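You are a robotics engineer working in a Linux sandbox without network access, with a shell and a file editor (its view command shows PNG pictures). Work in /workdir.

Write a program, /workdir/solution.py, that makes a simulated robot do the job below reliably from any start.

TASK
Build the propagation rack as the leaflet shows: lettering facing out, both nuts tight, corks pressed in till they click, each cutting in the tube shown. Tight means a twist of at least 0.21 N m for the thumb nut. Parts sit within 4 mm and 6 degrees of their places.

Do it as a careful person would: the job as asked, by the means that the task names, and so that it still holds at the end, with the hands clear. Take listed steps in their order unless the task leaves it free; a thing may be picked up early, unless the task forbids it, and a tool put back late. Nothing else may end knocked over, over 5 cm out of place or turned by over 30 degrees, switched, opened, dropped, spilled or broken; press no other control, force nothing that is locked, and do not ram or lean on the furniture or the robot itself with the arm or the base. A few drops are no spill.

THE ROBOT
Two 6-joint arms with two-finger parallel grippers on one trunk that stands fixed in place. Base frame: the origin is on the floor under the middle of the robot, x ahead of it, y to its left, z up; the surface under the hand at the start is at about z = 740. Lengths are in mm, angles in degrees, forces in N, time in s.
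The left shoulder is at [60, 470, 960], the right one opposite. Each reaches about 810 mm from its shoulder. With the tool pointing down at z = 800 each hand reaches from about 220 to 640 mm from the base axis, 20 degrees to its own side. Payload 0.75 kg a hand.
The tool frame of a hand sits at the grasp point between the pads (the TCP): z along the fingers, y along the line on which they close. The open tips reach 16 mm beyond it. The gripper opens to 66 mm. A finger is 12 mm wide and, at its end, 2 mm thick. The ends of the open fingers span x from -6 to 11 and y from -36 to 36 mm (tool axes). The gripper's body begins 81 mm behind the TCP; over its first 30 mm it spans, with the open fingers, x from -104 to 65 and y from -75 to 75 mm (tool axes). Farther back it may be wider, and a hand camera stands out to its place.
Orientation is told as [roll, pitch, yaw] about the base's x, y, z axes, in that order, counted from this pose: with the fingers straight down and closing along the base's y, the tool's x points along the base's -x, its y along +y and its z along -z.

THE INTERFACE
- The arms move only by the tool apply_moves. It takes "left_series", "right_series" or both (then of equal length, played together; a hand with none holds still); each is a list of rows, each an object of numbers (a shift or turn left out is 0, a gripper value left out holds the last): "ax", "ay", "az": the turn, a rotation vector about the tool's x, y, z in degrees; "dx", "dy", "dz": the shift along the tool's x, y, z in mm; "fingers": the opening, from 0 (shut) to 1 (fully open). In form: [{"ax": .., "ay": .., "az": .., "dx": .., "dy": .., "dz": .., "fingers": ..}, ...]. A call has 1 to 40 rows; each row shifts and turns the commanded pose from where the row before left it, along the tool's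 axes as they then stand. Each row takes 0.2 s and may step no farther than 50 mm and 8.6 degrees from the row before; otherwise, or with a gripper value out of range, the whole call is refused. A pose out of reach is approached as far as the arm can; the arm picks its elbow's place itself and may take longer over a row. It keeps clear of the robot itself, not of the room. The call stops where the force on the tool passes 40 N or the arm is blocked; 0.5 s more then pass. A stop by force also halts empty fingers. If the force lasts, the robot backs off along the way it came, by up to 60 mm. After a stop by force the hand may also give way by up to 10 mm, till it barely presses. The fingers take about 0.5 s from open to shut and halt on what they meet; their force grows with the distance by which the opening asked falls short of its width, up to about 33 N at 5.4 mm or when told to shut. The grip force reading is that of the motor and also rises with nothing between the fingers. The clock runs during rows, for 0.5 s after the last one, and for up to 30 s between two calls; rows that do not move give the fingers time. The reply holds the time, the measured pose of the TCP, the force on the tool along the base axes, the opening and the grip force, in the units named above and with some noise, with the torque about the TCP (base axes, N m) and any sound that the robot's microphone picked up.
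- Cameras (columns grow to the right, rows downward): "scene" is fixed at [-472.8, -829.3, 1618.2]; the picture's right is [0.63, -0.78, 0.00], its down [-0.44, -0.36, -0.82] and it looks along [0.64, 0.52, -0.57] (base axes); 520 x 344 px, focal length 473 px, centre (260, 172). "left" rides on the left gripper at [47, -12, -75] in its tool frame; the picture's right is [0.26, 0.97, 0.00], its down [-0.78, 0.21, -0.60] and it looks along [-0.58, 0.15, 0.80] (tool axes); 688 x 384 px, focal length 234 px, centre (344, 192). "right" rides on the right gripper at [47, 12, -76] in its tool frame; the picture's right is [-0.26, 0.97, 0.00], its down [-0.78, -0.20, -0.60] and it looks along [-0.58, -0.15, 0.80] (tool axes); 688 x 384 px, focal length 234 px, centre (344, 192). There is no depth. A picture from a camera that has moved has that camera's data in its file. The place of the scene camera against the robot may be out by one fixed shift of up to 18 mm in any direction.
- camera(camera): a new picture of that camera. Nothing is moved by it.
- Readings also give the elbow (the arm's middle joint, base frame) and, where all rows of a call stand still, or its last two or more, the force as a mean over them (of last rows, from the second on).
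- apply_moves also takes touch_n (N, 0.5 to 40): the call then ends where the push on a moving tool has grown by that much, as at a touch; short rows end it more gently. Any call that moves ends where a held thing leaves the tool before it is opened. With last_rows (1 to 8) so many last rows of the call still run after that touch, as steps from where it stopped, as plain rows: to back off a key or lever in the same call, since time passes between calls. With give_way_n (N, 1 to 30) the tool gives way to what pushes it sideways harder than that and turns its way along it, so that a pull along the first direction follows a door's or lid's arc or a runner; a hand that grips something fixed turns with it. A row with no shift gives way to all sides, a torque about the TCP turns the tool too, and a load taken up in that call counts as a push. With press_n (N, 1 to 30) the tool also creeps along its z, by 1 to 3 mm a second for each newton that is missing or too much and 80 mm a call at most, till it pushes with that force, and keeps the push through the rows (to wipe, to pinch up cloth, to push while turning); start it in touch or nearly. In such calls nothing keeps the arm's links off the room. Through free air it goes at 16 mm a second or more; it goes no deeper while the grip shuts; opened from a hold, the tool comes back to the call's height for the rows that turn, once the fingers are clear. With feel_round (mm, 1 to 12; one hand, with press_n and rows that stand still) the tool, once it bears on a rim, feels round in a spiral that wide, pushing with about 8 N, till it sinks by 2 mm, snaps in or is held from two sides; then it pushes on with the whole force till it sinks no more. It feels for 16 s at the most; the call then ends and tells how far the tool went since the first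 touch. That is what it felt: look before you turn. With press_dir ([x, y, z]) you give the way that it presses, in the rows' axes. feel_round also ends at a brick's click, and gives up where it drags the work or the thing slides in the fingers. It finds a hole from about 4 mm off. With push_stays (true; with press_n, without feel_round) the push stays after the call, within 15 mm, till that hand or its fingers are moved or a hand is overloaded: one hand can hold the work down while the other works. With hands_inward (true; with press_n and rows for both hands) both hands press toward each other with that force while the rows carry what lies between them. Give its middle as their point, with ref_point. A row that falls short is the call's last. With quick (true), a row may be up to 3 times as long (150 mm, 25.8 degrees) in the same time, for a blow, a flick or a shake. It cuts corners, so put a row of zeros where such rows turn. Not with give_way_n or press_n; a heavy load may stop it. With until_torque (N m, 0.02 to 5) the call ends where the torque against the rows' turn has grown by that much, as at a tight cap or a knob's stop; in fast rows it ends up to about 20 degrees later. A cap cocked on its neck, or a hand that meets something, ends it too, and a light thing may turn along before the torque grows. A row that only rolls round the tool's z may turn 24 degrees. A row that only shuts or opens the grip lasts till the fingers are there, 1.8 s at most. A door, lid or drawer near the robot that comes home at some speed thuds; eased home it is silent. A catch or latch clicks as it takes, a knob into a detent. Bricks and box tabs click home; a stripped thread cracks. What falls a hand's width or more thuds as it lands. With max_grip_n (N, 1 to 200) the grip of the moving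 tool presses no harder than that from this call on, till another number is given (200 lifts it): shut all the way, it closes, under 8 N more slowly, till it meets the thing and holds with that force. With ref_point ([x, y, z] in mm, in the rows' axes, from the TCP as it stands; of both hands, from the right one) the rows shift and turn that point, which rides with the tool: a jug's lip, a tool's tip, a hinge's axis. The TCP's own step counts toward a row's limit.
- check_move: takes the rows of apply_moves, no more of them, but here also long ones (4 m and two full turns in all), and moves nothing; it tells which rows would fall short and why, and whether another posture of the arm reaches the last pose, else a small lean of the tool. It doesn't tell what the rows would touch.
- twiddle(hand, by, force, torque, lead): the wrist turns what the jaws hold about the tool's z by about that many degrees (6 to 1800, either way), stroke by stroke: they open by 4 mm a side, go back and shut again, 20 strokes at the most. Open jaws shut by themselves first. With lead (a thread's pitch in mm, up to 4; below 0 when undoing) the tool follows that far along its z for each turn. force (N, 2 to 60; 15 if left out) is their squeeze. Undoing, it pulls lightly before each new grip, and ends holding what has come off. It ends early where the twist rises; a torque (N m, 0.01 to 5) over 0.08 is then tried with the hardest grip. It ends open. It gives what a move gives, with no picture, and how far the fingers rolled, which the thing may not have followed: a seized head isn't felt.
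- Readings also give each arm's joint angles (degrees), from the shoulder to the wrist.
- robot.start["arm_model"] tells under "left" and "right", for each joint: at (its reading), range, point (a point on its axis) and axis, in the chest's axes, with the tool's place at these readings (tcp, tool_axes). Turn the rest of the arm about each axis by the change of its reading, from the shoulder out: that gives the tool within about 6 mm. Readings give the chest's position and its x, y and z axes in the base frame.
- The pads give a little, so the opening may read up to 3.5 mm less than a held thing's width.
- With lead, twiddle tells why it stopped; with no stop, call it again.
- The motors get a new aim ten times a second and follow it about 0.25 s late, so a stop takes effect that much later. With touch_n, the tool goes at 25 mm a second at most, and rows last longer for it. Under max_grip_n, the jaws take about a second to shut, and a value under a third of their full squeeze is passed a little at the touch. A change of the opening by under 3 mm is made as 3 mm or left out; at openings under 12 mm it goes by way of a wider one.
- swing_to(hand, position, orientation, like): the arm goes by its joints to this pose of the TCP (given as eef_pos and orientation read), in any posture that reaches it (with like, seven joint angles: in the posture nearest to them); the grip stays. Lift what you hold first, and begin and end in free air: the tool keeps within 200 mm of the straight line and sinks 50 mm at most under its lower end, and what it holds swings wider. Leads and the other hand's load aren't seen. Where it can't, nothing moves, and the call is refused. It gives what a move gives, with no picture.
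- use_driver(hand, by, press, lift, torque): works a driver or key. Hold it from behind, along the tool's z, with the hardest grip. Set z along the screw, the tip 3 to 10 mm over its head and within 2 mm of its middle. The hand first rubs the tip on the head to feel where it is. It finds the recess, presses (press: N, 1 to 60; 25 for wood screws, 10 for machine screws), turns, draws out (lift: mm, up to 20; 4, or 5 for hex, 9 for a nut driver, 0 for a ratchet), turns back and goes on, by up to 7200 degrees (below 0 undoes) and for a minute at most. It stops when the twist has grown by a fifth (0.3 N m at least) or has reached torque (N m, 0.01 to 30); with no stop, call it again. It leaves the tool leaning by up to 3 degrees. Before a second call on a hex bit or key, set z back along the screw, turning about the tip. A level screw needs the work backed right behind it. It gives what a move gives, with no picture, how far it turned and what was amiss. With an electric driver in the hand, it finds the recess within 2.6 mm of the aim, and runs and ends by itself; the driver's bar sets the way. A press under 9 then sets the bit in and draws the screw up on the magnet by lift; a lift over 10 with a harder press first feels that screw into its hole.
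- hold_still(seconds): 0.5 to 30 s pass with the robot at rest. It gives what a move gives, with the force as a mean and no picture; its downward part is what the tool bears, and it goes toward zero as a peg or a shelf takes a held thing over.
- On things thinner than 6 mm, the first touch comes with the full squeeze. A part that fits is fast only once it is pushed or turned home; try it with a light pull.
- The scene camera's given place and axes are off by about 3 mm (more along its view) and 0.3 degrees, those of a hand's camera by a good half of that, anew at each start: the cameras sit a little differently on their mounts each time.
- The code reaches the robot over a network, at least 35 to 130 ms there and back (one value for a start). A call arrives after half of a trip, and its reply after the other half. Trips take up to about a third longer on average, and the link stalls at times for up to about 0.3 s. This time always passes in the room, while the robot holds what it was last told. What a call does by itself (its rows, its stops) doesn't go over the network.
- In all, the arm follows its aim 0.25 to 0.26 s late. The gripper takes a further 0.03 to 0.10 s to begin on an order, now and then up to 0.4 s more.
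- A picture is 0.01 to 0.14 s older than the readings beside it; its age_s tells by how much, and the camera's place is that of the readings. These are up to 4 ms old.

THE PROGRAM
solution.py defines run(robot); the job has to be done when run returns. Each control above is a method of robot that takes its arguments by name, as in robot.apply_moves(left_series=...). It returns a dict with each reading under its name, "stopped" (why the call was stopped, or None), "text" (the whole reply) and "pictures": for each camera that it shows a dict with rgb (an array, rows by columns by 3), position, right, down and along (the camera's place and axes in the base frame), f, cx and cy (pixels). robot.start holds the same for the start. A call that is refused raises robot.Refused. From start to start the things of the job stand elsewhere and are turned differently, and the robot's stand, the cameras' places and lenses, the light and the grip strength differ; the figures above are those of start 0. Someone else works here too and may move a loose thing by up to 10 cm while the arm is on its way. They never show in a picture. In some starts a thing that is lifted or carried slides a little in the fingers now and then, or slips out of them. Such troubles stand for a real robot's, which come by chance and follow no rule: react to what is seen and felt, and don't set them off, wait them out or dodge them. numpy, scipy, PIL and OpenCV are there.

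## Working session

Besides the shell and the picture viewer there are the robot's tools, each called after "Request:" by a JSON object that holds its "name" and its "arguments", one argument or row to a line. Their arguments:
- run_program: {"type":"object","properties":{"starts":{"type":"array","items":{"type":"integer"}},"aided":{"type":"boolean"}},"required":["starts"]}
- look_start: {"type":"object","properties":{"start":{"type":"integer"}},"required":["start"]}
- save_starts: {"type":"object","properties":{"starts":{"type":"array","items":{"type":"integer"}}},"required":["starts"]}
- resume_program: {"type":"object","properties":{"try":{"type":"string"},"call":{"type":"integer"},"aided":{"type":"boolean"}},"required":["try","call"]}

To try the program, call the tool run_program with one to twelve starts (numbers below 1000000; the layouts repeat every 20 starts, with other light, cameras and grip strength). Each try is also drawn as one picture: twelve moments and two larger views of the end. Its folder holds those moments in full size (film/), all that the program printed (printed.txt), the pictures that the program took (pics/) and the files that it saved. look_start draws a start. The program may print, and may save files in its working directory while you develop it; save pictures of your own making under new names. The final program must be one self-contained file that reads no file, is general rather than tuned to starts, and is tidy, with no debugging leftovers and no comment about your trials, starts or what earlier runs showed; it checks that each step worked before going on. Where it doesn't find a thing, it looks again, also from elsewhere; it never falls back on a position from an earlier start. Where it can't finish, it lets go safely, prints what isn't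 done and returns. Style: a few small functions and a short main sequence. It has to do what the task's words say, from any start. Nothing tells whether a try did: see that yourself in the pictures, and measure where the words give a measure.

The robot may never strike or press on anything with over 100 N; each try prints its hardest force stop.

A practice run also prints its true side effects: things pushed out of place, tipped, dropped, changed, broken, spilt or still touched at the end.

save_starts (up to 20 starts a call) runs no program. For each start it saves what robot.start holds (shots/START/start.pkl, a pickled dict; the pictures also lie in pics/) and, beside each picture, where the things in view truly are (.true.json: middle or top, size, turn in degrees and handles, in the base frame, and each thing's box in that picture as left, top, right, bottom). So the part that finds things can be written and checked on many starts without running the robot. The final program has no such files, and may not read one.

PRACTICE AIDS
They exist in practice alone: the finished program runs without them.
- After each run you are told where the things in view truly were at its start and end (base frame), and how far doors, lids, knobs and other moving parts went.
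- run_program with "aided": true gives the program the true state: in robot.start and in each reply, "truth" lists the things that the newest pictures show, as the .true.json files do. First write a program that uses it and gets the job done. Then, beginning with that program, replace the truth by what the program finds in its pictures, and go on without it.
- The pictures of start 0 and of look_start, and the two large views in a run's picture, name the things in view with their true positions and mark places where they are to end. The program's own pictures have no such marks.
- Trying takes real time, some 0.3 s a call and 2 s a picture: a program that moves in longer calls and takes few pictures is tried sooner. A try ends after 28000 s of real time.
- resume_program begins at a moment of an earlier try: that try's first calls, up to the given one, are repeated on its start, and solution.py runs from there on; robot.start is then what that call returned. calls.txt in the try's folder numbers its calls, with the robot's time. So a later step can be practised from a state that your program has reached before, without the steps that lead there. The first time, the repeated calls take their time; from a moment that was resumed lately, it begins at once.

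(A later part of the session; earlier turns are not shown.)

View /workdir/v/a.png

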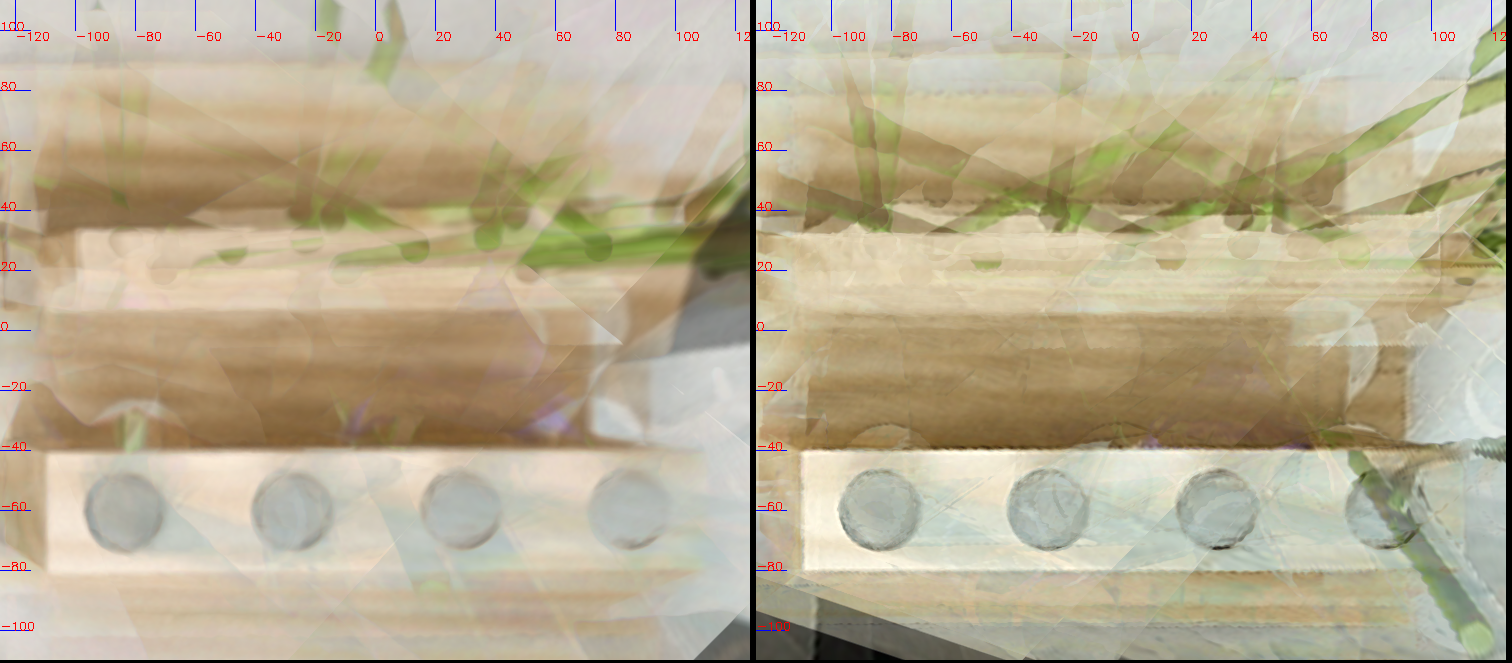

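```bash
cd /workdir; wc -l src/*.py dev/*.py; cat src/00_head.py src/10_solids.py src/15_shapes.py
```

```text
    95 src/00_head.py
    91 src/10_solids.py
   117 src/15_shapes.py
   208 src/20_arm.py
   138 src/30_calib.py
   157 src/40_fit.py
   118 src/45_world.py
   149 src/50_find.py
    50 src/55_survey.py
   165 src/60_plan.py
   113 src/70_handle.py
   107 src/80_build.py
    82 src/85_nuts.py
    28 src/86_corks.py
    82 dev/ba.py
     3 dev/blob.py
    32 dev/boxfit.py
    14 dev/build.py
    43 dev/errfit.py
    27 dev/errfit2.py
    34 dev/fing.py
    32 dev/fing2.py
    38 dev/geo0.py
    50 dev/kin0.py
    40 dev/lib0.py
    90 dev/off.py
     6 dev/plot.py
    63 dev/rec.py
    15 dev/sheet.py
  1629 dev/sol.py
     5 dev/sub.py
     6 dev/t_cal.py
    12 dev/t_cal2.py
    28 dev/t_col.py
    11 dev/t_col2.py
    44 dev/t_dims.py
    19 dev/t_find.py
    31 dev/t_flex.py
    12 dev/t_joint.py
    22 dev/t_lag.py
    17 dev/t_lag2.py
    15 dev/t_lag3.py
    22 dev/t_lag4.py
    28 dev/t_lag5.py
    22 dev/t_leaf.py
    15 dev/t_leafpic.py
    24 dev/t_plan.py
    11 dev/t_plat.py
     9 dev/t_reach.py
     8 dev/t_side.py
    16 dev/t_stalk.py
    10 dev/t_tone.py
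    17 dev/t_tray.py
     6 dev/vs.py
    15 dev/x_1.py
    15 dev/x_2.py
     1 dev/x_blob.py
    35 dev/x_exp.py
    13 dev/x_fine.py
    28 dev/x_survey.py
     6 dev/x_t.py
  4339 total
"""Builds the propagation rack with two arms and their hand cameras.

The arms are first calibrated from a round of pictures.  Every part has a small 3D model that is
fitted to the edges in the pictures: before it is picked, in the hand, and again where it ends.
Lengths are in mm, angles in degrees, and a pose is a 4x4 matrix in the robot's base frame.
"""
import itertools

import cv2
import numpy as np
from numpy.linalg import inv, norm
from scipy import ndimage
from scipy.spatial import ConvexHull
from scipy.spatial.distance import cdist
from scipy.spatial.transform import Rotation

TABLE = 740.0
X, Y, Z = np.eye(3)
RANDOM = np.random.default_rng(0)


class Trouble(Exception):
    """A step did not work."""


# ---------------------------------------------------------------- poses

def shift(x=0.0, y=0.0, z=0.0):
    pose = np.eye(4)
    pose[:3, 3] = x, y, z
    return pose


def spin(axis, angle):
    """Turns about axis 0, 1 or 2, one for each angle given."""
    angle = np.radians(angle)
    pose = np.tile(np.eye(4), np.shape(angle) + (1, 1))
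    i, j = (axis + 1) % 3, (axis + 2) % 3
    pose[..., i, i] = pose[..., j, j] = np.cos(angle)
    pose[..., j, i], pose[..., i, j] = np.sin(angle), -np.sin(angle)
    return pose


def nudge(step):
    """The pose made of a shift (step[:3]) and a rotation vector (step[3:])."""
    pose = shift(*step[:3])
    pose[:3, :3] = cv2.Rodrigues(np.radians(np.asarray(step[3:], float)))[0]
    return pose


def step_between(a, b):
    """The shift and rotation vector, in the axes of a, that lead from a to b."""
    change = inv(a) @ b
    return np.r_[change[:3, 3], Rotation.from_matrix(change[:3, :3]).as_rotvec(degrees=True)]


def adjoint(pose):
    """The matrix that turns a small step in this frame into the same motion as seen from outside it."""
    turn = pose[:3, :3]
    return np.block([[turn, np.radians(np.cross(pose[:3, 3], turn.T)).T], [0 * turn, turn]])


def put(pose, points):
    """Points given in a frame, as seen from outside it."""
    return np.asarray(points, float) @ np.swapaxes(pose[..., :3, :3], -1, -2) + (
        pose[:3, 3] if pose.ndim == 2 else pose[..., None, :3, 3])


def unit(vectors):
    return vectors / np.maximum(norm(vectors, axis=-1, keepdims=True), 1e-9)


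def frame(origin, z_axis, x_hint=X):
    """The pose at origin with this z axis and its x axis as near to x_hint as can be."""
    z = unit(np.asarray(z_axis, float))
    y = unit(np.cross(z, np.asarray(x_hint) + [1e-4, 2e-4, 3e-4]))
    pose = shift(*origin)
    pose[:3, :3] = np.c_[np.cross(y, z), y, z]
    return pose


def tilt(pose):
    """How far the z axis leans from straight up."""
    return np.degrees(np.arccos(np.clip(pose[..., 2, 2], -1, 1)))


def heading(vector):
    return np.degrees(np.arctan2(vector[..., 1], vector[..., 0]))


def pointing(at, yaw=0.0, lean=0.0, roll=0.0):
    """A tool pose: the fingers point down and lean by `lean` toward the heading `yaw`."""
    return shift(*at) @ spin(2, yaw) @ spin(1, 180 - lean) @ spin(0, roll)


# ---------------------------------------------------------------- solids

def corners(*ranges):
    return np.array(list(itertools.product(*ranges)), float)


def ring(radius, z, count=12, x=0.0, y=0.0):
    angle = np.arange(count) * 2 * np.pi / count
    return np.c_[x + radius * np.cos(angle), y + radius * np.sin(angle), np.full(count, z)]


def hull(points):
    """A convex solid as its face planes (outward normal, offset)."""
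    return np.unique(ConvexHull(points).equations.round(4), axis=0)


def plane_heights(solids, points):
    planes = np.vstack(solids)
    return points @ planes[:, :3].T + planes[:, 3], np.cumsum([0] + [len(s) for s in solids[:-1]])


def distances(solids, points):
    """From each point to each solid; too small near corners, negative inside."""
    heights, firsts = plane_heights(solids, points)
    return np.maximum.reduceat(heights, firsts, -1)


def hidden(solids, eye, points, grow=0.0):
    """Which points lie behind or in one of the solids, grown by so much."""
    heights, firsts = plane_heights(solids, np.vstack([eye, points]))
    near, far = heights[0] - grow, heights[1:] - grow
    cut = near / np.where(abs(near - far) < 1e-9, 1e-9, near - far)
    enter = np.where(near > 0, np.where(far > 0, 2, cut), 0)
    leave = np.where((near <= 0) & (far > 0), cut, 1)
    return (np.maximum.reduceat(enter, firsts, 1) < np.minimum.reduceat(leave, firsts, 1)).any(1)


def placed(solids, pose):
    back = inv(pose)
    return [planes @ back for planes in solids]


def balls(start, end, count):
    """A row of spheres (x, y, z, radius)."""
    return np.linspace(start, end, count)


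def carried(poses, spheres):
    centres = put(poses, spheres[:, :3])
    return np.concatenate([centres, np.broadcast_to(spheres[:, 3:], centres.shape[:-1] + (1,))], -1)


def ball_gaps(some, others):
    """The least gap from each set of spheres to the other spheres."""
    apart = cdist(some[..., :3].reshape(-1, 3), others[:, :3]) - others[:, 3]
    return (apart.min(1).reshape(some.shape[:-1]) - some[..., 3]).min(-1)


# One finger, with y counted from its pad; then the rest of the hand; both in tool axes.
FINGER_SOLIDS = [
    hull(np.vstack([corners((-3, 7), (0, 2), (17,)), corners((19,), (6, 21), (-40,)),
                    corners((-31,), (9, 24), (-55,)), corners((20,), (8, 24), (-60,))])),
    hull(np.vstack([ring(9, y, 8, 19.5, -51.5) for y in (7, 25)])[:, [0, 2, 1]]),
    hull(corners((-24, 21), (9, 24), (-81, -58)))]
HAND_SOLIDS = [hull(corners((-22, 22), (-75, 75), (-106, -83))), hull(corners((-25, 30), (-24, 24), (-200, -106))),
               hull(corners((-112, -62), (-22, 22), (-136, -96)))]
FINGER_BALLS = np.vstack([
    [[-1.5, 1, 15.5, 1.5], [2, 1, 15.5, 1.5], [5.5, 1, 15.5, 1.5]],
    *[np.c_[x, y, z, r] for z, y, r, low, high in [
        ([11.5] * 3, [2.2] * 3, [2.2] * 3, -3, 6), ([6] * 3, [3.2] * 3, [3] * 3, -4.5, 6.5),
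        ([-1] * 3, [4.5] * 3, [4] * 3, -6, 7), ([-10] * 3, [6.5] * 3, [5] * 3, -9, 8),
        ([-21] * 3, [9] * 3, [6.5] * 3, -12, 9), ([-35] * 3, [12] * 3, [8] * 3, -16, 11),
        ([-52] * 3, [16] * 3, [11] * 3, -21, 18)] for x in [np.linspace(low, high, 3)]],
    balls((-12, 17, -71, 14), (10, 17, -71, 14), 2)])
HAND_BALLS = np.vstack([
    balls((-10, -62, -95, 16), (-10, 62, -95, 16), 7), balls((10, -62, -95, 16), (10, 62, -95, 16), 7),
    np.c_[corners((-96,), (-11, 11), (-110,)), [15] * 2], np.c_[corners((-76,), (-11, 11), (-122,)), [15] * 2],
    [[-102, 0, -122, 18], [-48, 0, -130, 18], [51, -12, -79, 15], [51, 12, -79, 15]],
    balls((0, 0, -130, 33), (0, 0, -205, 38), 3)])


def hand_solids(width):
    finger = placed(FINGER_SOLIDS, shift(y=width / 2))
    return finger + [planes * [1, -1, 1, 1] for planes in finger] + HAND_SOLIDS


def hand_balls(width):
    finger = FINGER_BALLS + [0, width / 2, 0, 0]
    return np.vstack([finger, finger * [1, -1, 1, 1], HAND_BALLS])


# ---------------------------------------------------------------- models of the things

class Shape:
    """A rigid model: convex solids, and points along its edges to be looked for in pictures."""

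    def __init__(self):
        self.solids, self.rods = [], []
        self.edges = np.zeros((0, 4, 3))    # point, step to the next one, normals of its faces (one at a hole)
        self.tones = np.zeros(0, int)
        self.skin = np.zeros((0, 3))

    def edge(self, points, steps, normals, others, tone):
        self.edges = np.vstack([self.edges, np.stack(np.broadcast_arrays(points, steps, normals, others), 1)])
        self.tones = np.r_[self.tones, [tone] * len(points)]

    def line(self, start, end, normal, other, tone):
        count = int(np.sqrt(norm(end - start)) * 1.4 + 0.31)
        step = (end - start) / count
        self.edge(start + np.outer(np.arange(count) + 0.5, step), step, normal, other, tone)

    def block(self, xs, ys, zs, tone):
        self.solids.append(hull(corners(xs, ys, zs)))
        self.skin = np.vstack([self.skin, corners(*[np.linspace(*r, int((r[1] - r[0]) / 12) + 2) for r in (xs, ys, zs)])])
        limits, axes = np.array([xs, ys, zs], float), np.eye(3)
        for axis, a, b in itertools.product(range(3), (0, 1), (0, 1)):
            i, j = (axis + 1) % 3, (axis + 2) % 3
            ends = limits[i, a] * axes[i] + limits[j, b] * axes[j] + np.outer(limits[axis], axes[axis])
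            self.line(*ends, (2 * a - 1) * axes[i], (2 * b - 1) * axes[j], tone)
        return self

    def circle(self, radius, z, x, y, face, side, tone):
        count = int(radius * 0.8 + 10.13)
        out = ring(1, 0, count)
        self.edge(ring(radius, z, count, x, y), np.cross(Z, out) * radius * 2 * np.pi / count,
                  face * Z, out * side, tone)

    def rod(self, start, end, radius, tone):
        """The two sides of something round, which shift with the viewpoint."""
        self.rods.append((frame(start, np.subtract(end, start)), norm(np.subtract(end, start)), radius, tone))
        return self

    def drum(self, radius, zs, tone):
        self.solids.append(hull(np.vstack([ring(radius, z) for z in zs])))
        self.skin = np.vstack([self.skin] + [ring(radius, z, 8) for z in np.linspace(*zs, int((zs[1] - zs[0]) / 8) + 2)])
        self.rod(zs[0] * Z, zs[1] * Z, radius, tone)
        for z, face in zip(zs, (-1, 1)):
            self.circle(radius, z, 0, 0, face, 1, tone)
        return self

    def lump(self, points):
        """A solid without edges to look for."""
        self.solids.append(hull(points))
        self.skin = np.vstack([self.skin, points])
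        return self

    def bores(self, radius, z, xs=(0,), y=0, face=1):
        for x in xs:
            self.circle(radius, z, x, y, face, 0, self.tones[0])
        return self

    def recess(self, length, width, z, xs=(0,), y=0):
        for x in xs:
            rim = corners((x - length / 2, x + length / 2), (y - width / 2, y + width / 2), (z,))[[0, 2, 3, 1, 0]]
            for start, end in zip(rim, rim[1:]):
                self.line(start, end, Z, 0 * Z, self.tones[0])
        return self

    def balls(self):
        return np.c_[self.skin, np.zeros(len(self.skin))]

    def outline(self, eye):
        """The edges that face the eye: points, steps, the way out (0 if there is none), tones."""
        points, steps, first, second = np.swapaxes(self.edges, 0, 1)
        sight = unit(eye - points)
        facing = np.stack([(first * sight).sum(1), (second * sight).sum(1)])
        shown = facing.max(0) > 0.08
        out = np.where(second.any(1)[:, None], (first + second) * (facing.min(0) < 0)[:, None], np.cross(Z, steps))
        parts = [(points[shown], steps[shown], out[shown], self.tones[shown])]
        for pose, length, radius, tone in self.rods:
            count, aside = int(np.sqrt(length) * 1.4 + 0.31), put(inv(pose), eye)[:2]
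            for side in (-1, 1) if norm(aside) > 1.2 * radius else ():
                out = (pose @ spin(2, heading(aside) + side * np.degrees(np.arccos(radius / norm(aside)))))[:3, 0]
                step = np.tile(pose[:3, 2] * length / count, (count, 1))
                parts.append((pose[:3, 3] + radius * out + step.cumsum(0) - step / 2, step,
                              np.tile(out, (count, 1)), np.full(count, tone)))
        return [np.concatenate(column) for column in zip(*parts)]


GREY, PINE, WALNUT, BRASS, CORK, STEM, BLACK, GLASS, SHADE, GREEN, PINK, WHITE, PURPLE = range(13)
SOCKETS, STUDS = (-90, -30, 30, 90), (-145, 145)

# The base's origin is in its top face, with x along it and y toward its back; the trays stand alike.
BASE = (Shape().block((-170, 170), (-50, 50), (-25.5, 0), GREY).bores(13.2, 0, SOCKETS, 12)
        .recess(16.7, 28.6, 0, STUDS, 12).recess(81.4, 6, 0, y=-36))
RAIL = Shape().block((-164.8, 164.8), (-21.9, 21.9), (0.9, 11.9), WALNUT).bores(13.6, 12, SOCKETS).bores(3.85, 12, STUDS)
PLATE = Shape().block((-39.7, 39.7), (-2.4, 2.4), (0, 42), BLACK)
UPRIGHT = (Shape().block((-7.9, 7.9), (-21.7, 21.7), (0, 60), WALNUT).block((-7.8, 7.8), (-13.7, 13.7), (-15, 0), WALNUT)
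           .drum(2.85, (60, 81.8), BRASS))
NUT = Shape().drum(14.8, (7, 16), BRASS).drum(7.5, (0, 7), BRASS).bores(2.9, 16).bores(2.9, 0, face=-1)
STOPPER = Shape().drum(15, (0, 12), CORK).drum(11, (-7.5, 0), CORK).bores(7.5, 12).bores(4.5, -10, face=-1)
TUBE = Shape().drum(12.4, (0, 110), GLASS)
CUTTING = (Shape().drum(3.2, (2, 167), STEM).drum(3.7, (134, 141), BRASS)
           .rod((0, 5, 141.5), (0, 18, 149.5), 1.6, STEM).rod((0, 18, 149.5), (0, 30, 159.5), 1.5, STEM)
           .lump(np.vstack([corners((-2, 2), (3, 6), (140,)), corners((-2, 2), (28, 32), (160,)), [(0, 16, 152)]]))
           .lump(np.array([(0, 28, 158), (-15, 34, 169), (15, 34, 169), (-22, 45, 179), (22, 45, 179), (0, 48, 186),
                           (-14, 62, 189), (14, 62, 189), (0, 52, 178), (0, 76, 196)])))
STALK = np.linspace((0, 9, 143.3), (0, 28, 157.3), 6)     # of the leaf, which stands off toward y
LEAF = np.array([(0, 36, 172), (-9, 42, 180), (9, 42, 180), (0, 48, 184), (-8, 55, 189), (8, 55, 189), (0, 62, 191)])
PARTS_TRAY = (Shape().block((-110, 110), (-110, 110), (0, 8.7), PINE).block((-100, 100), (55, 105), (8.7, 24.7), PINE)
              .block((-50, 50), (-90, -70), (8.7, 21.7), PINE))
PLANT_TRAY = (Shape().block((-115, 115), (-100, 100), (0, 8.3), PINE).block((-110, 110), (-80, -40), (8.3, 43.3), PINE)
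              .block((-110, 110), (8, 36), (8.3, 43.3), PINE).bores(13.5, 43.3, (-84, -28, 28, 84), -60)
              .bores(4.5, 43.3, (-84, -28, 28, 84), 18))
LEAFLET = Shape().lump(corners((-225, 225), (0, 330), (-4, 1)))     # x along its foot, z out of its face
PLATFORM = Shape().lump(corners((-260, 186), (-620, 620), (600, 838)))
```

```bash
cd /workdir; cat src/20_arm.py src/30_calib.py
```

```text
# ---------------------------------------------------------------- the arms

UPPER_ARM, FOREARM, HAND_LENGTH = np.array([59.55, 0, 300]), 300.0, 199.7
JOINT_LOW = np.array([-170, -95, 24, -168, 10, -170])     # the elbow and the wrist stay bent
JOINT_HIGH = np.array([170, 66, 165, 168, 122, 170])
UPPER_BALLS = np.vstack([balls((0, 0, 0, 70), (0, 0, 300, 42), 6), [[60, 0, 300, 42]]])
FORE_BALLS = balls((0, 0, 60, 34), (0, 0, 270, 38), 6)
OPENING, CAMERA_PLACE = 66.0, (47.2, -12.5, -75.4)     # the left camera; the right one mirrors it


def link_poses(q):
    """Upper arm, forearm and tool, seen from the shoulder."""
    upper = spin(2, q[..., 0]) @ spin(1, q[..., 1])
    fore = upper @ shift(*UPPER_ARM) @ spin(1, q[..., 2])
    wrist = fore @ shift(z=FOREARM) @ spin(2, q[..., 3]) @ spin(1, q[..., 4])
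    return upper, fore, wrist @ shift(z=HAND_LENGTH) @ spin(2, q[..., 5])


def joint_angles(tool):
    """The joints that give this tool pose, seen from the shoulder; NaN if it is too far."""
    wrist = tool[..., :3, 3] - HAND_LENGTH * tool[..., :3, 2]
    upper, crank = norm(UPPER_ARM), np.arctan2(UPPER_ARM[0], UPPER_ARM[2])
    cos = ((wrist ** 2).sum(-1) - upper ** 2 - FOREARM ** 2) / (2 * upper * FOREARM)
    bend = np.arccos(np.where(abs(cos) <= 1, cos, np.nan))
    shoulder = (np.arctan2(norm(wrist[..., :2], axis=-1), wrist[..., 2]) - crank
                - np.arctan2(FOREARM * np.sin(bend), upper + FOREARM * cos))
    waist, shoulder, elbow = heading(wrist), np.degrees(shoulder), np.degrees(bend + crank)
    rest = spin(1, -shoulder - elbow) @ spin(2, -waist) @ tool
    return np.stack([waist, shoulder, elbow, heading(rest[..., :3, 2]), tilt(rest),
                     heading(rest[..., 2, :2] * [-1, 1])], -1)


def lead(q, way):
    """How far the joints' aims must lead, against gravity and friction, when they turn that way."""
    reach = norm(put(link_poses(q)[1], [0, 0, FOREARM])[:2]) / 600
    fore, roll, bend = np.radians([q[1] + q[2], q[3], q[4]])
    sag = [0, -1.39 * reach, -.71, .6 * np.sin(fore) * np.sin(bend) * np.sin(roll),
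           -.31 * (np.cos(fore) * np.sin(bend) + np.sin(fore) * np.cos(bend) * np.cos(roll)), 0]
    return sag + np.tanh(way / 0.25) * [.31, .92 * reach, .47, .12, .12, .27]


class Arm:
    """One arm.  Joint angles are as read; poses are true ones, by the calibration in `errors`."""

    def __init__(self, robot, side):
        self.robot, self.side = robot, side
        self.shoulder = shift(*robot.start["chest position"]) @ shift(*robot.start["arm_model"][side]["point"][1])
        self.errors = np.zeros((3, 6))    # of the shoulder's pose, the joints and the camera's pose
        self.read(robot.start)
        self.aim, self.sure_of_aim = self.read_pose, False
        picture = robot.start["pictures"][side]
        self.mount = inv(self.read_pose) @ frame(picture["position"], picture["along"], picture["right"])
        self.mount[:3, 3] = np.multiply(CAMERA_PLACE, [1, np.sign(self.shoulder[1, 3]), 1])
        self.other = self.held = None
        self.clicks = 0

    def read(self, reply):
        turn = Rotation.from_euler("xyz", reply[self.side + "_orientation"], degrees=True).as_rotvec(degrees=True)
        self.read_pose = nudge(np.r_[reply[self.side + "_eef_pos"], turn]) @ spin(1, 180)
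        self.q = joint_angles(inv(self.shoulder) @ self.read_pose)
        self.width, self.force = reply[self.side + "_gripper_width"], np.array(reply[self.side + "_contact_force"])

    def order(self, control, **options):
        """Calls one of the robot's controls and keeps both arms' readings up to date."""
        reply = getattr(self.robot, control)(**options)
        self.read(reply)
        self.other.read(reply)
        self.clicks += any(sound in str(reply.get("heard")) for sound in ("snap", "click"))
        return reply

    def links(self, q):
        return [self.shoulder @ nudge(self.errors[0]) @ link for link in link_poses(q + self.errors[1])]

    def tool(self, q=None):
        return self.links(self.q if q is None else q)[2]

    def camera(self, q):
        return self.tool(q) @ self.mount @ nudge(self.errors[2])

    def solve(self, tool, slack=0):
        """The joints for these tool poses; NaN where they are out of range."""
        q = joint_angles(inv(self.shoulder @ nudge(self.errors[0])) @ tool) - self.errors[1]
        return np.where(((q > JOINT_LOW - slack) & (q < JOINT_HIGH + slack)).all(-1, keepdims=True), q, np.nan)

    def reach(self, tool):
        q = self.solve(tool, 8)
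        if np.isnan(q).any():
            raise Trouble("the %s arm cannot reach there" % self.side)
        return q

    def body(self, q, width=None, load=True):
        """The spheres that stand for the arm and what it holds."""
        upper, fore, tool = self.links(q)
        parts = [(upper, UPPER_BALLS), (fore, FORE_BALLS), (tool, hand_balls(self.width if width is None else width))]
        if self.held and load:
            parts.append((tool @ self.held.grip, self.held.shape.balls()))
        return np.concatenate([carried(pose, spheres) for pose, spheres in parts], -2)

    def rows_along(self, path):
        rows = []
        for goal in self.shoulder @ link_poses(np.array(path))[2]:
            rows.append(dict(zip(("dx", "dy", "dz", "ax", "ay", "az"), step_between(self.aim, goal).tolist())))
            self.aim = goal
        return rows

    def ease_to(self, aim):
        start = joint_angles(inv(self.shoulder) @ self.aim)
        self.move(self.rows_along(np.linspace(start, aim, int(abs(aim - start).max() * 1.3) + 4)[1:]) + [{}])

    def send(self, rows, **options):
        """Plays the rows; gives the last reply."""
        for first in range(0, len(rows), 40):
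            reply = self.order("apply_moves", **{self.side + "_series": rows[first:first + 40]}, **options)
            if reply["stopped"]:
                self.aim, self.sure_of_aim = self.read_pose, False
                break
        return reply

    def move(self, rows):
        reply = self.send(rows)
        if reply["stopped"]:
            raise Trouble("the %s arm was stopped: %s" % (self.side, reply["stopped"]))
        return reply

    def take_bearings(self):
        """Some calls move the aim by themselves; this sets it to where it is thought to be."""
        if not self.sure_of_aim:
            angles = Rotation.from_matrix((self.aim @ spin(1, 180))[:3, :3]).as_euler("xyz", degrees=True)
            self.order("swing_to", hand=self.side, position=self.aim[:3, 3].tolist(), orientation=angles.tolist())
            self.sure_of_aim = True

    def travel(self, *goals, pace=1.0):
        """Goes straight by the joints from goal to goal, starting and ending gently."""
        self.take_bearings()
        rows = []
        for before, goal in zip((self.q,) + goals, goals):
            start = joint_angles(inv(self.shoulder) @ self.aim)
            for count in itertools.count(2):
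                share = np.linspace(0, 1, count + 1)
                path = start + np.outer((share + (1 - np.cos(np.pi * share)) / 2) / 2, goal + lead(goal, goal - before) - start)
                poses = link_poses(path)[2]
                steps = inv(poses[:-1]) @ poses[1:]
                turns = Rotation.from_matrix(steps[:, :3, :3]).magnitude()
                if norm(steps[:, :3, 3], axis=1).max() < 48 * pace and np.degrees(turns.max()) < 8.3 * pace:
                    break
            rows += self.rows_along(path[1:]) + [{}]
        self.move(rows + [{}])

    def glide(self, goal, stride=6.0):
        """Moves the tool along a straight line."""
        step = step_between(self.tool(), goal)
        count = int(max(norm(step[:3]) / stride, norm(step[3:]) / 4)) + 1
        path = self.reach(np.array([self.tool() @ nudge(step * share) for share in np.linspace(0, 1, count + 1)[1:]]))
        self.move(self.rows_along([q + lead(q, (q - before) * count) for before, q in zip([self.q, *path], path)]) + [{}])

    def open_to(self, width):
        self.send([{"fingers": min(width / OPENING, 1.0)}, {}])

    def shut(self, force):
        self.send([{"fingers": 0.0}, {}, {}], max_grip_n=force)


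class Approach:
    """Brings a tool to its goal along a line, step by step.  The large joints never turn back, since
    their friction would throw the tool aside: the wrist brings a point of the tool back to the line."""

    def __init__(self, arm, goal, line, point=(0, 0, 0), breadth=15.0):
        self.arm, self.goal, self.line, self.point, self.breadth = arm, goal, line, point, breadth
        self.fix = np.zeros(6)      # a step about the wrist that makes up for what has been seen to go amiss

    def left(self):
        return (put(self.goal, self.point) - put(self.arm.tool(), self.point)) @ self.line

    def aim_for(self, tool, source):
        """The joints' aims that bring the tool to this pose, coming along the line from near the source."""
        wrist = shift(*put(tool, [0, 0, -HAND_LENGTH]))
        fix = wrist @ nudge(self.fix) @ inv(wrist)
        q = self.arm.reach(fix @ tool)
        return q + lead(q, q - self.arm.reach(shift(*-12 * self.line) @ fix @ source))

    def step(self, left, gain=0.5, in_touch=False, wander=0.0):
        """Goes to this distance from the goal and learns from where the tool ends."""
        arm, line, tool = self.arm, self.line, shift(*-left * self.line) @ self.goal
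        arm.ease_to(self.aim_for(tool, tool))
        miss = put(arm.tool(), self.point) - put(tool, self.point)
        twist = np.radians(tool[:3, :3] @ step_between(tool, arm.tool())[3:]) @ line
        across, lever = np.eye(3) - np.outer(line, line), tool[:3, :3] @ np.add(self.point, [0, 0, HAND_LENGTH])
        effect = np.vstack([across @ np.cross(np.eye(3), lever).T, self.breadth * line, 30 * across])
        wanted = np.r_[RANDOM.normal(0, wander, 4) - np.r_[across @ miss, self.breadth * twist], 0, 0, 0]
        turn = np.linalg.lstsq(effect, wanted, rcond=None)[0]
        sunk = (np.cross(turn, lever) + miss * (not in_touch)) @ line
        self.fix += gain * np.r_[-sunk * line, np.degrees(turn)]
        note("    stop", left, miss, np.degrees(twist))

    def push(self, force, until=lambda: False):
        """Leans on what the tool touches, harder and harder up to this force, and eases off again."""
        arm, start = self.arm, self.left()
        touch = self.aim_for(*[shift(*-start * self.line) @ self.goal] * 2)
        for depth in np.arange(4, 2.5 * force, 3.5):
            self.step(start - depth, 0.6, True)
            note("   push", depth, arm.force, self.left())
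            if until() or -arm.force @ self.line > force or norm(arm.force) > 36 or self.left() < start - 8:
                break
        arm.ease_to(touch)

    def through(self, *stops):
        for left in stops:
            self.step(left)
# ---------------------------------------------------------------- pictures and calibration

def ramp(value, none, full):
    return np.clip((value - none) / (full - none), 0, 1)


# How well a colour suits each material, from its redness, yellowness and lightness (all logarithms).
TONES = {
    GREY: lambda r, y, l: ramp(abs(r) + abs(y), .2, .1) * ramp(l, -.9, -.5),
    PINE: lambda r, y, l: ramp(r + y, .06, .14) * ramp(r - .45 * y, .1, .06) * ramp(r, 0, .03) * ramp(y, 1.1, .8),
    WALNUT: lambda r, y, l: ramp(r - .3 * y, .1, .16) * ramp(l, -.25, -.45) * ramp(y, .03, .12) * ramp(y, 1.3, 1),
    BRASS: lambda r, y, l: ramp(y - 2 * r, .1, .45) * ramp(r, .05, .13),
    CORK: lambda r, y, l: ramp(r - .22 * y + .11 * l, .06, .1) * ramp(y - .6 * r, -.02, .03) * ramp(l - r, -1.4, -1.1),
    STEM: lambda r, y, l: ramp(r - .07 * y, 0, -.07) * ramp(y, .15, .35),
    BLACK: lambda r, y, l: ramp(l, -.55, -.85) * ramp(abs(r) + abs(y), .35, .2),
    GLASS: lambda r, y, l: ramp(r, .15, .05) * ramp(l, -1.4, -.9),
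    SHADE: lambda r, y, l: ramp(l, -.25, -.5) * ramp(abs(r) + abs(y), .3, .15),
    GREEN: lambda r, y, l: ramp(r, -.05, -.12) * ramp(y, .6, .4) * ramp(y, 0, .06) * ramp(l, -.3, -.6),
    PINK: lambda r, y, l: ramp(r, .08, .16) * ramp(y - .3 * r, .04, -.02) * ramp(y, -.2, -.1),
    WHITE: lambda r, y, l: ramp(abs(r) + abs(y), .25, .12) * ramp(l, -.7, -.4),
    PURPLE: lambda r, y, l: ramp(y, -.1, -.22) * ramp(r, 0, .06)}


class Shot:
    """A picture from a hand's camera, with the state of both arms when it was taken."""

    def __init__(self, arm):
        arm.order("hold_still", seconds=0.5)
        picture = arm.robot.camera(camera=arm.side)["pictures"][arm.side]
        self.arm, self.rgb = arm, np.asarray(picture["rgb"], np.uint8)
        self.f, self.centre = picture["f"], np.array([picture["cx"], picture["cy"]]) - 0.5
        self.size = np.array(self.rgb.shape[1::-1])
        self.q, self.hands = arm.q, {hand: (hand.q, hand.width) for hand in (arm, arm.other)}
        self.locate()
        grid = np.stack(np.meshgrid(np.arange(4, self.size[0], 8), np.arange(4, self.size[1], 8)), -1) - 0.5
        far = put(self.pose, 600 * self.rays(grid.reshape(-1, 2)))
        self.covered = hidden(self.blockers, self.eye, far, 1.0).reshape(grid.shape[:2]).astype(np.float32)
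        self.white = np.percentile(self.rgb[::4, ::4][self.free()[::4, ::4]].mean(1), 85)

    @property
    def eye(self):
        return self.pose[:3, 3]

    def level(self, tone, colours):
        red, green, blue = np.moveaxis(np.log(colours / self.arm.cast + np.float32(8)), -1, 0)
        return TONES[tone](red - green, green - blue, (red + green + blue) / 3 - float(np.log(self.white + 8)))

    def locate(self):
        self.pose = self.arm.camera(self.q)
        self.blockers = [solid for arm, (q, width) in self.hands.items()
                         for solid in placed(hand_solids(width), arm.tool(q))]

    def pixels(self, points):
        seen = (points - self.eye) @ self.pose[:3, :3]
        return seen[..., :2] / np.maximum(seen[..., 2:], 1e-3) * self.f + self.centre

    def inside(self, pixels, margin=3):
        return ((pixels > margin) & (pixels < self.size - 1 - margin)).all(-1)

    def rays(self, pixels):
        """Directions in the camera's own axes."""
        return unit(np.concatenate([(pixels - self.centre) / self.f, np.ones_like(pixels[..., :1])], -1))

    def free(self):
        """The mask of all that no hand covers."""
        return cv2.resize(self.covered, tuple(self.size)) < 0.2


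def balance_white(arm, shots):
    """Most bright things in the room are grey; their colour is this camera's cast."""
    colours = np.vstack([shot.rgb[shot.free()][::23] for shot in shots if shot.arm is arm]) + 1.0
    colours = colours[colours.mean(1) > np.percentile(colours.mean(1), 35)]
    arm.cast = np.median(colours / colours.mean(1)[:, None], 0).astype(np.float32)


def improve(residuals, values, spread, scale):
    """One robust Gauss-Newton step for values that are known to be about 0 +- spread."""
    errors = residuals(values)
    slopes = np.zeros((len(errors), len(values)))
    for i in np.flatnonzero(spread):
        slopes[:, i] = (residuals(values + 1e-3 * spread[i] * (np.arange(len(values)) == i)) - errors) * 1e3
    weighted = slopes.T / (1 + (errors / scale) ** 2) ** 2 / scale ** 2
    normal = weighted @ slopes + np.eye(len(values))
    pull = weighted @ errors + values / np.where(spread > 0, spread, 1)
    return values - spread * np.linalg.solve(normal, pull)


def matched_rays(shots):
    """Features that two pictures share: the numbers of both pictures and the ray in each."""
    sift, found = cv2.SIFT_create(900, contrastThreshold=0.012), []
    for shot in shots:
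        keys, looks = sift.detectAndCompute(cv2.cvtColor(shot.rgb, cv2.COLOR_RGB2GRAY), shot.free().astype(np.uint8))
        found.append((shot.rays(np.array([key.pt for key in keys]) - 0.25), np.sqrt(looks / looks.sum(1)[:, None])))
    pairs, rays = [], []
    for (i, (rays_i, looks_i)), (j, (rays_j, looks_j)) in itertools.combinations(enumerate(found), 2):
        unlike = 1 - looks_i @ looks_j.T
        best, two = unlike.argmin(1), np.partition(unlike, 1, axis=1)
        good = (unlike.argmin(0)[best] == np.arange(len(best))) & (two[:, 0] < 0.6 * two[:, 1])
        pairs += [(i, j)] * good.sum()
        rays.append(np.stack([rays_i[good], rays_j[best[good]]], 1))
    return np.array(pairs), np.vstack(rays)


def calibrate(arms, shots):
    """Finds the errors of both arms that make the rays to each shared feature meet; gives those features' places."""
    pairs, rays = matched_rays(shots)
    spread = np.tile([1, 1, .5, .1, .1, .1, 1, 1, 1, 2.5, 2.5, 2.5, 1, 1, 2.5, .15, .15, .15], 2)

    def sight_lines(values):
        cameras = np.zeros((len(shots), 4, 4))
        for arm, errors in zip(arms, values.reshape(2, 3, 6)):
            arm.errors = errors
            own = [shot.arm is arm for shot in shots]
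            cameras[own] = arm.camera(np.array([shot.q for shot in shots])[own])
        ends = cameras[pairs]
        both = np.einsum("nkij,nkj->nki", ends[..., :3, :3], rays)
        return both[:, 0], both[:, 1], unit(ends[:, 1, :3, 3] - ends[:, 0, :3, 3]), ends[..., :3, 3]

    def misses(values):
        a, b, line, _ = sight_lines(values)
        skew = (np.cross(a, b) * line).sum(1)
        return np.degrees(skew / np.sqrt(2.01 - (a * line).sum(1) ** 2 - (b * line).sum(1) ** 2))

    values = np.zeros(36)
    for scale in (6, 4, 3, 2, 1.3, .8, .5, .3, .2, .15, .15):
        a, b, line, _ = sight_lines(values)
        meet = np.degrees(np.arccos((b * line).sum(1)) - np.arccos((a * line).sum(1))) > -2 * scale
        keep = meet & (abs(misses(values)) < 5 * scale + 0.5) & ((a * b).sum(1) > 0.2)
        pairs, rays = pairs[keep], rays[keep]
        values = improve(misses, values, spread, scale)
    a, b, _, eyes = sight_lines(values)
    for shot in shots:
        shot.locate()
    across = np.cross(a, b)
    depth = (np.cross(eyes[:, 1] - eyes[:, 0], b) * across).sum(1) / (across ** 2).sum(1)
    return (eyes[:, 0] + a * depth[:, None])[(abs(misses(values)) < 0.15) & (norm(across, axis=1) > 0.15)]
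```

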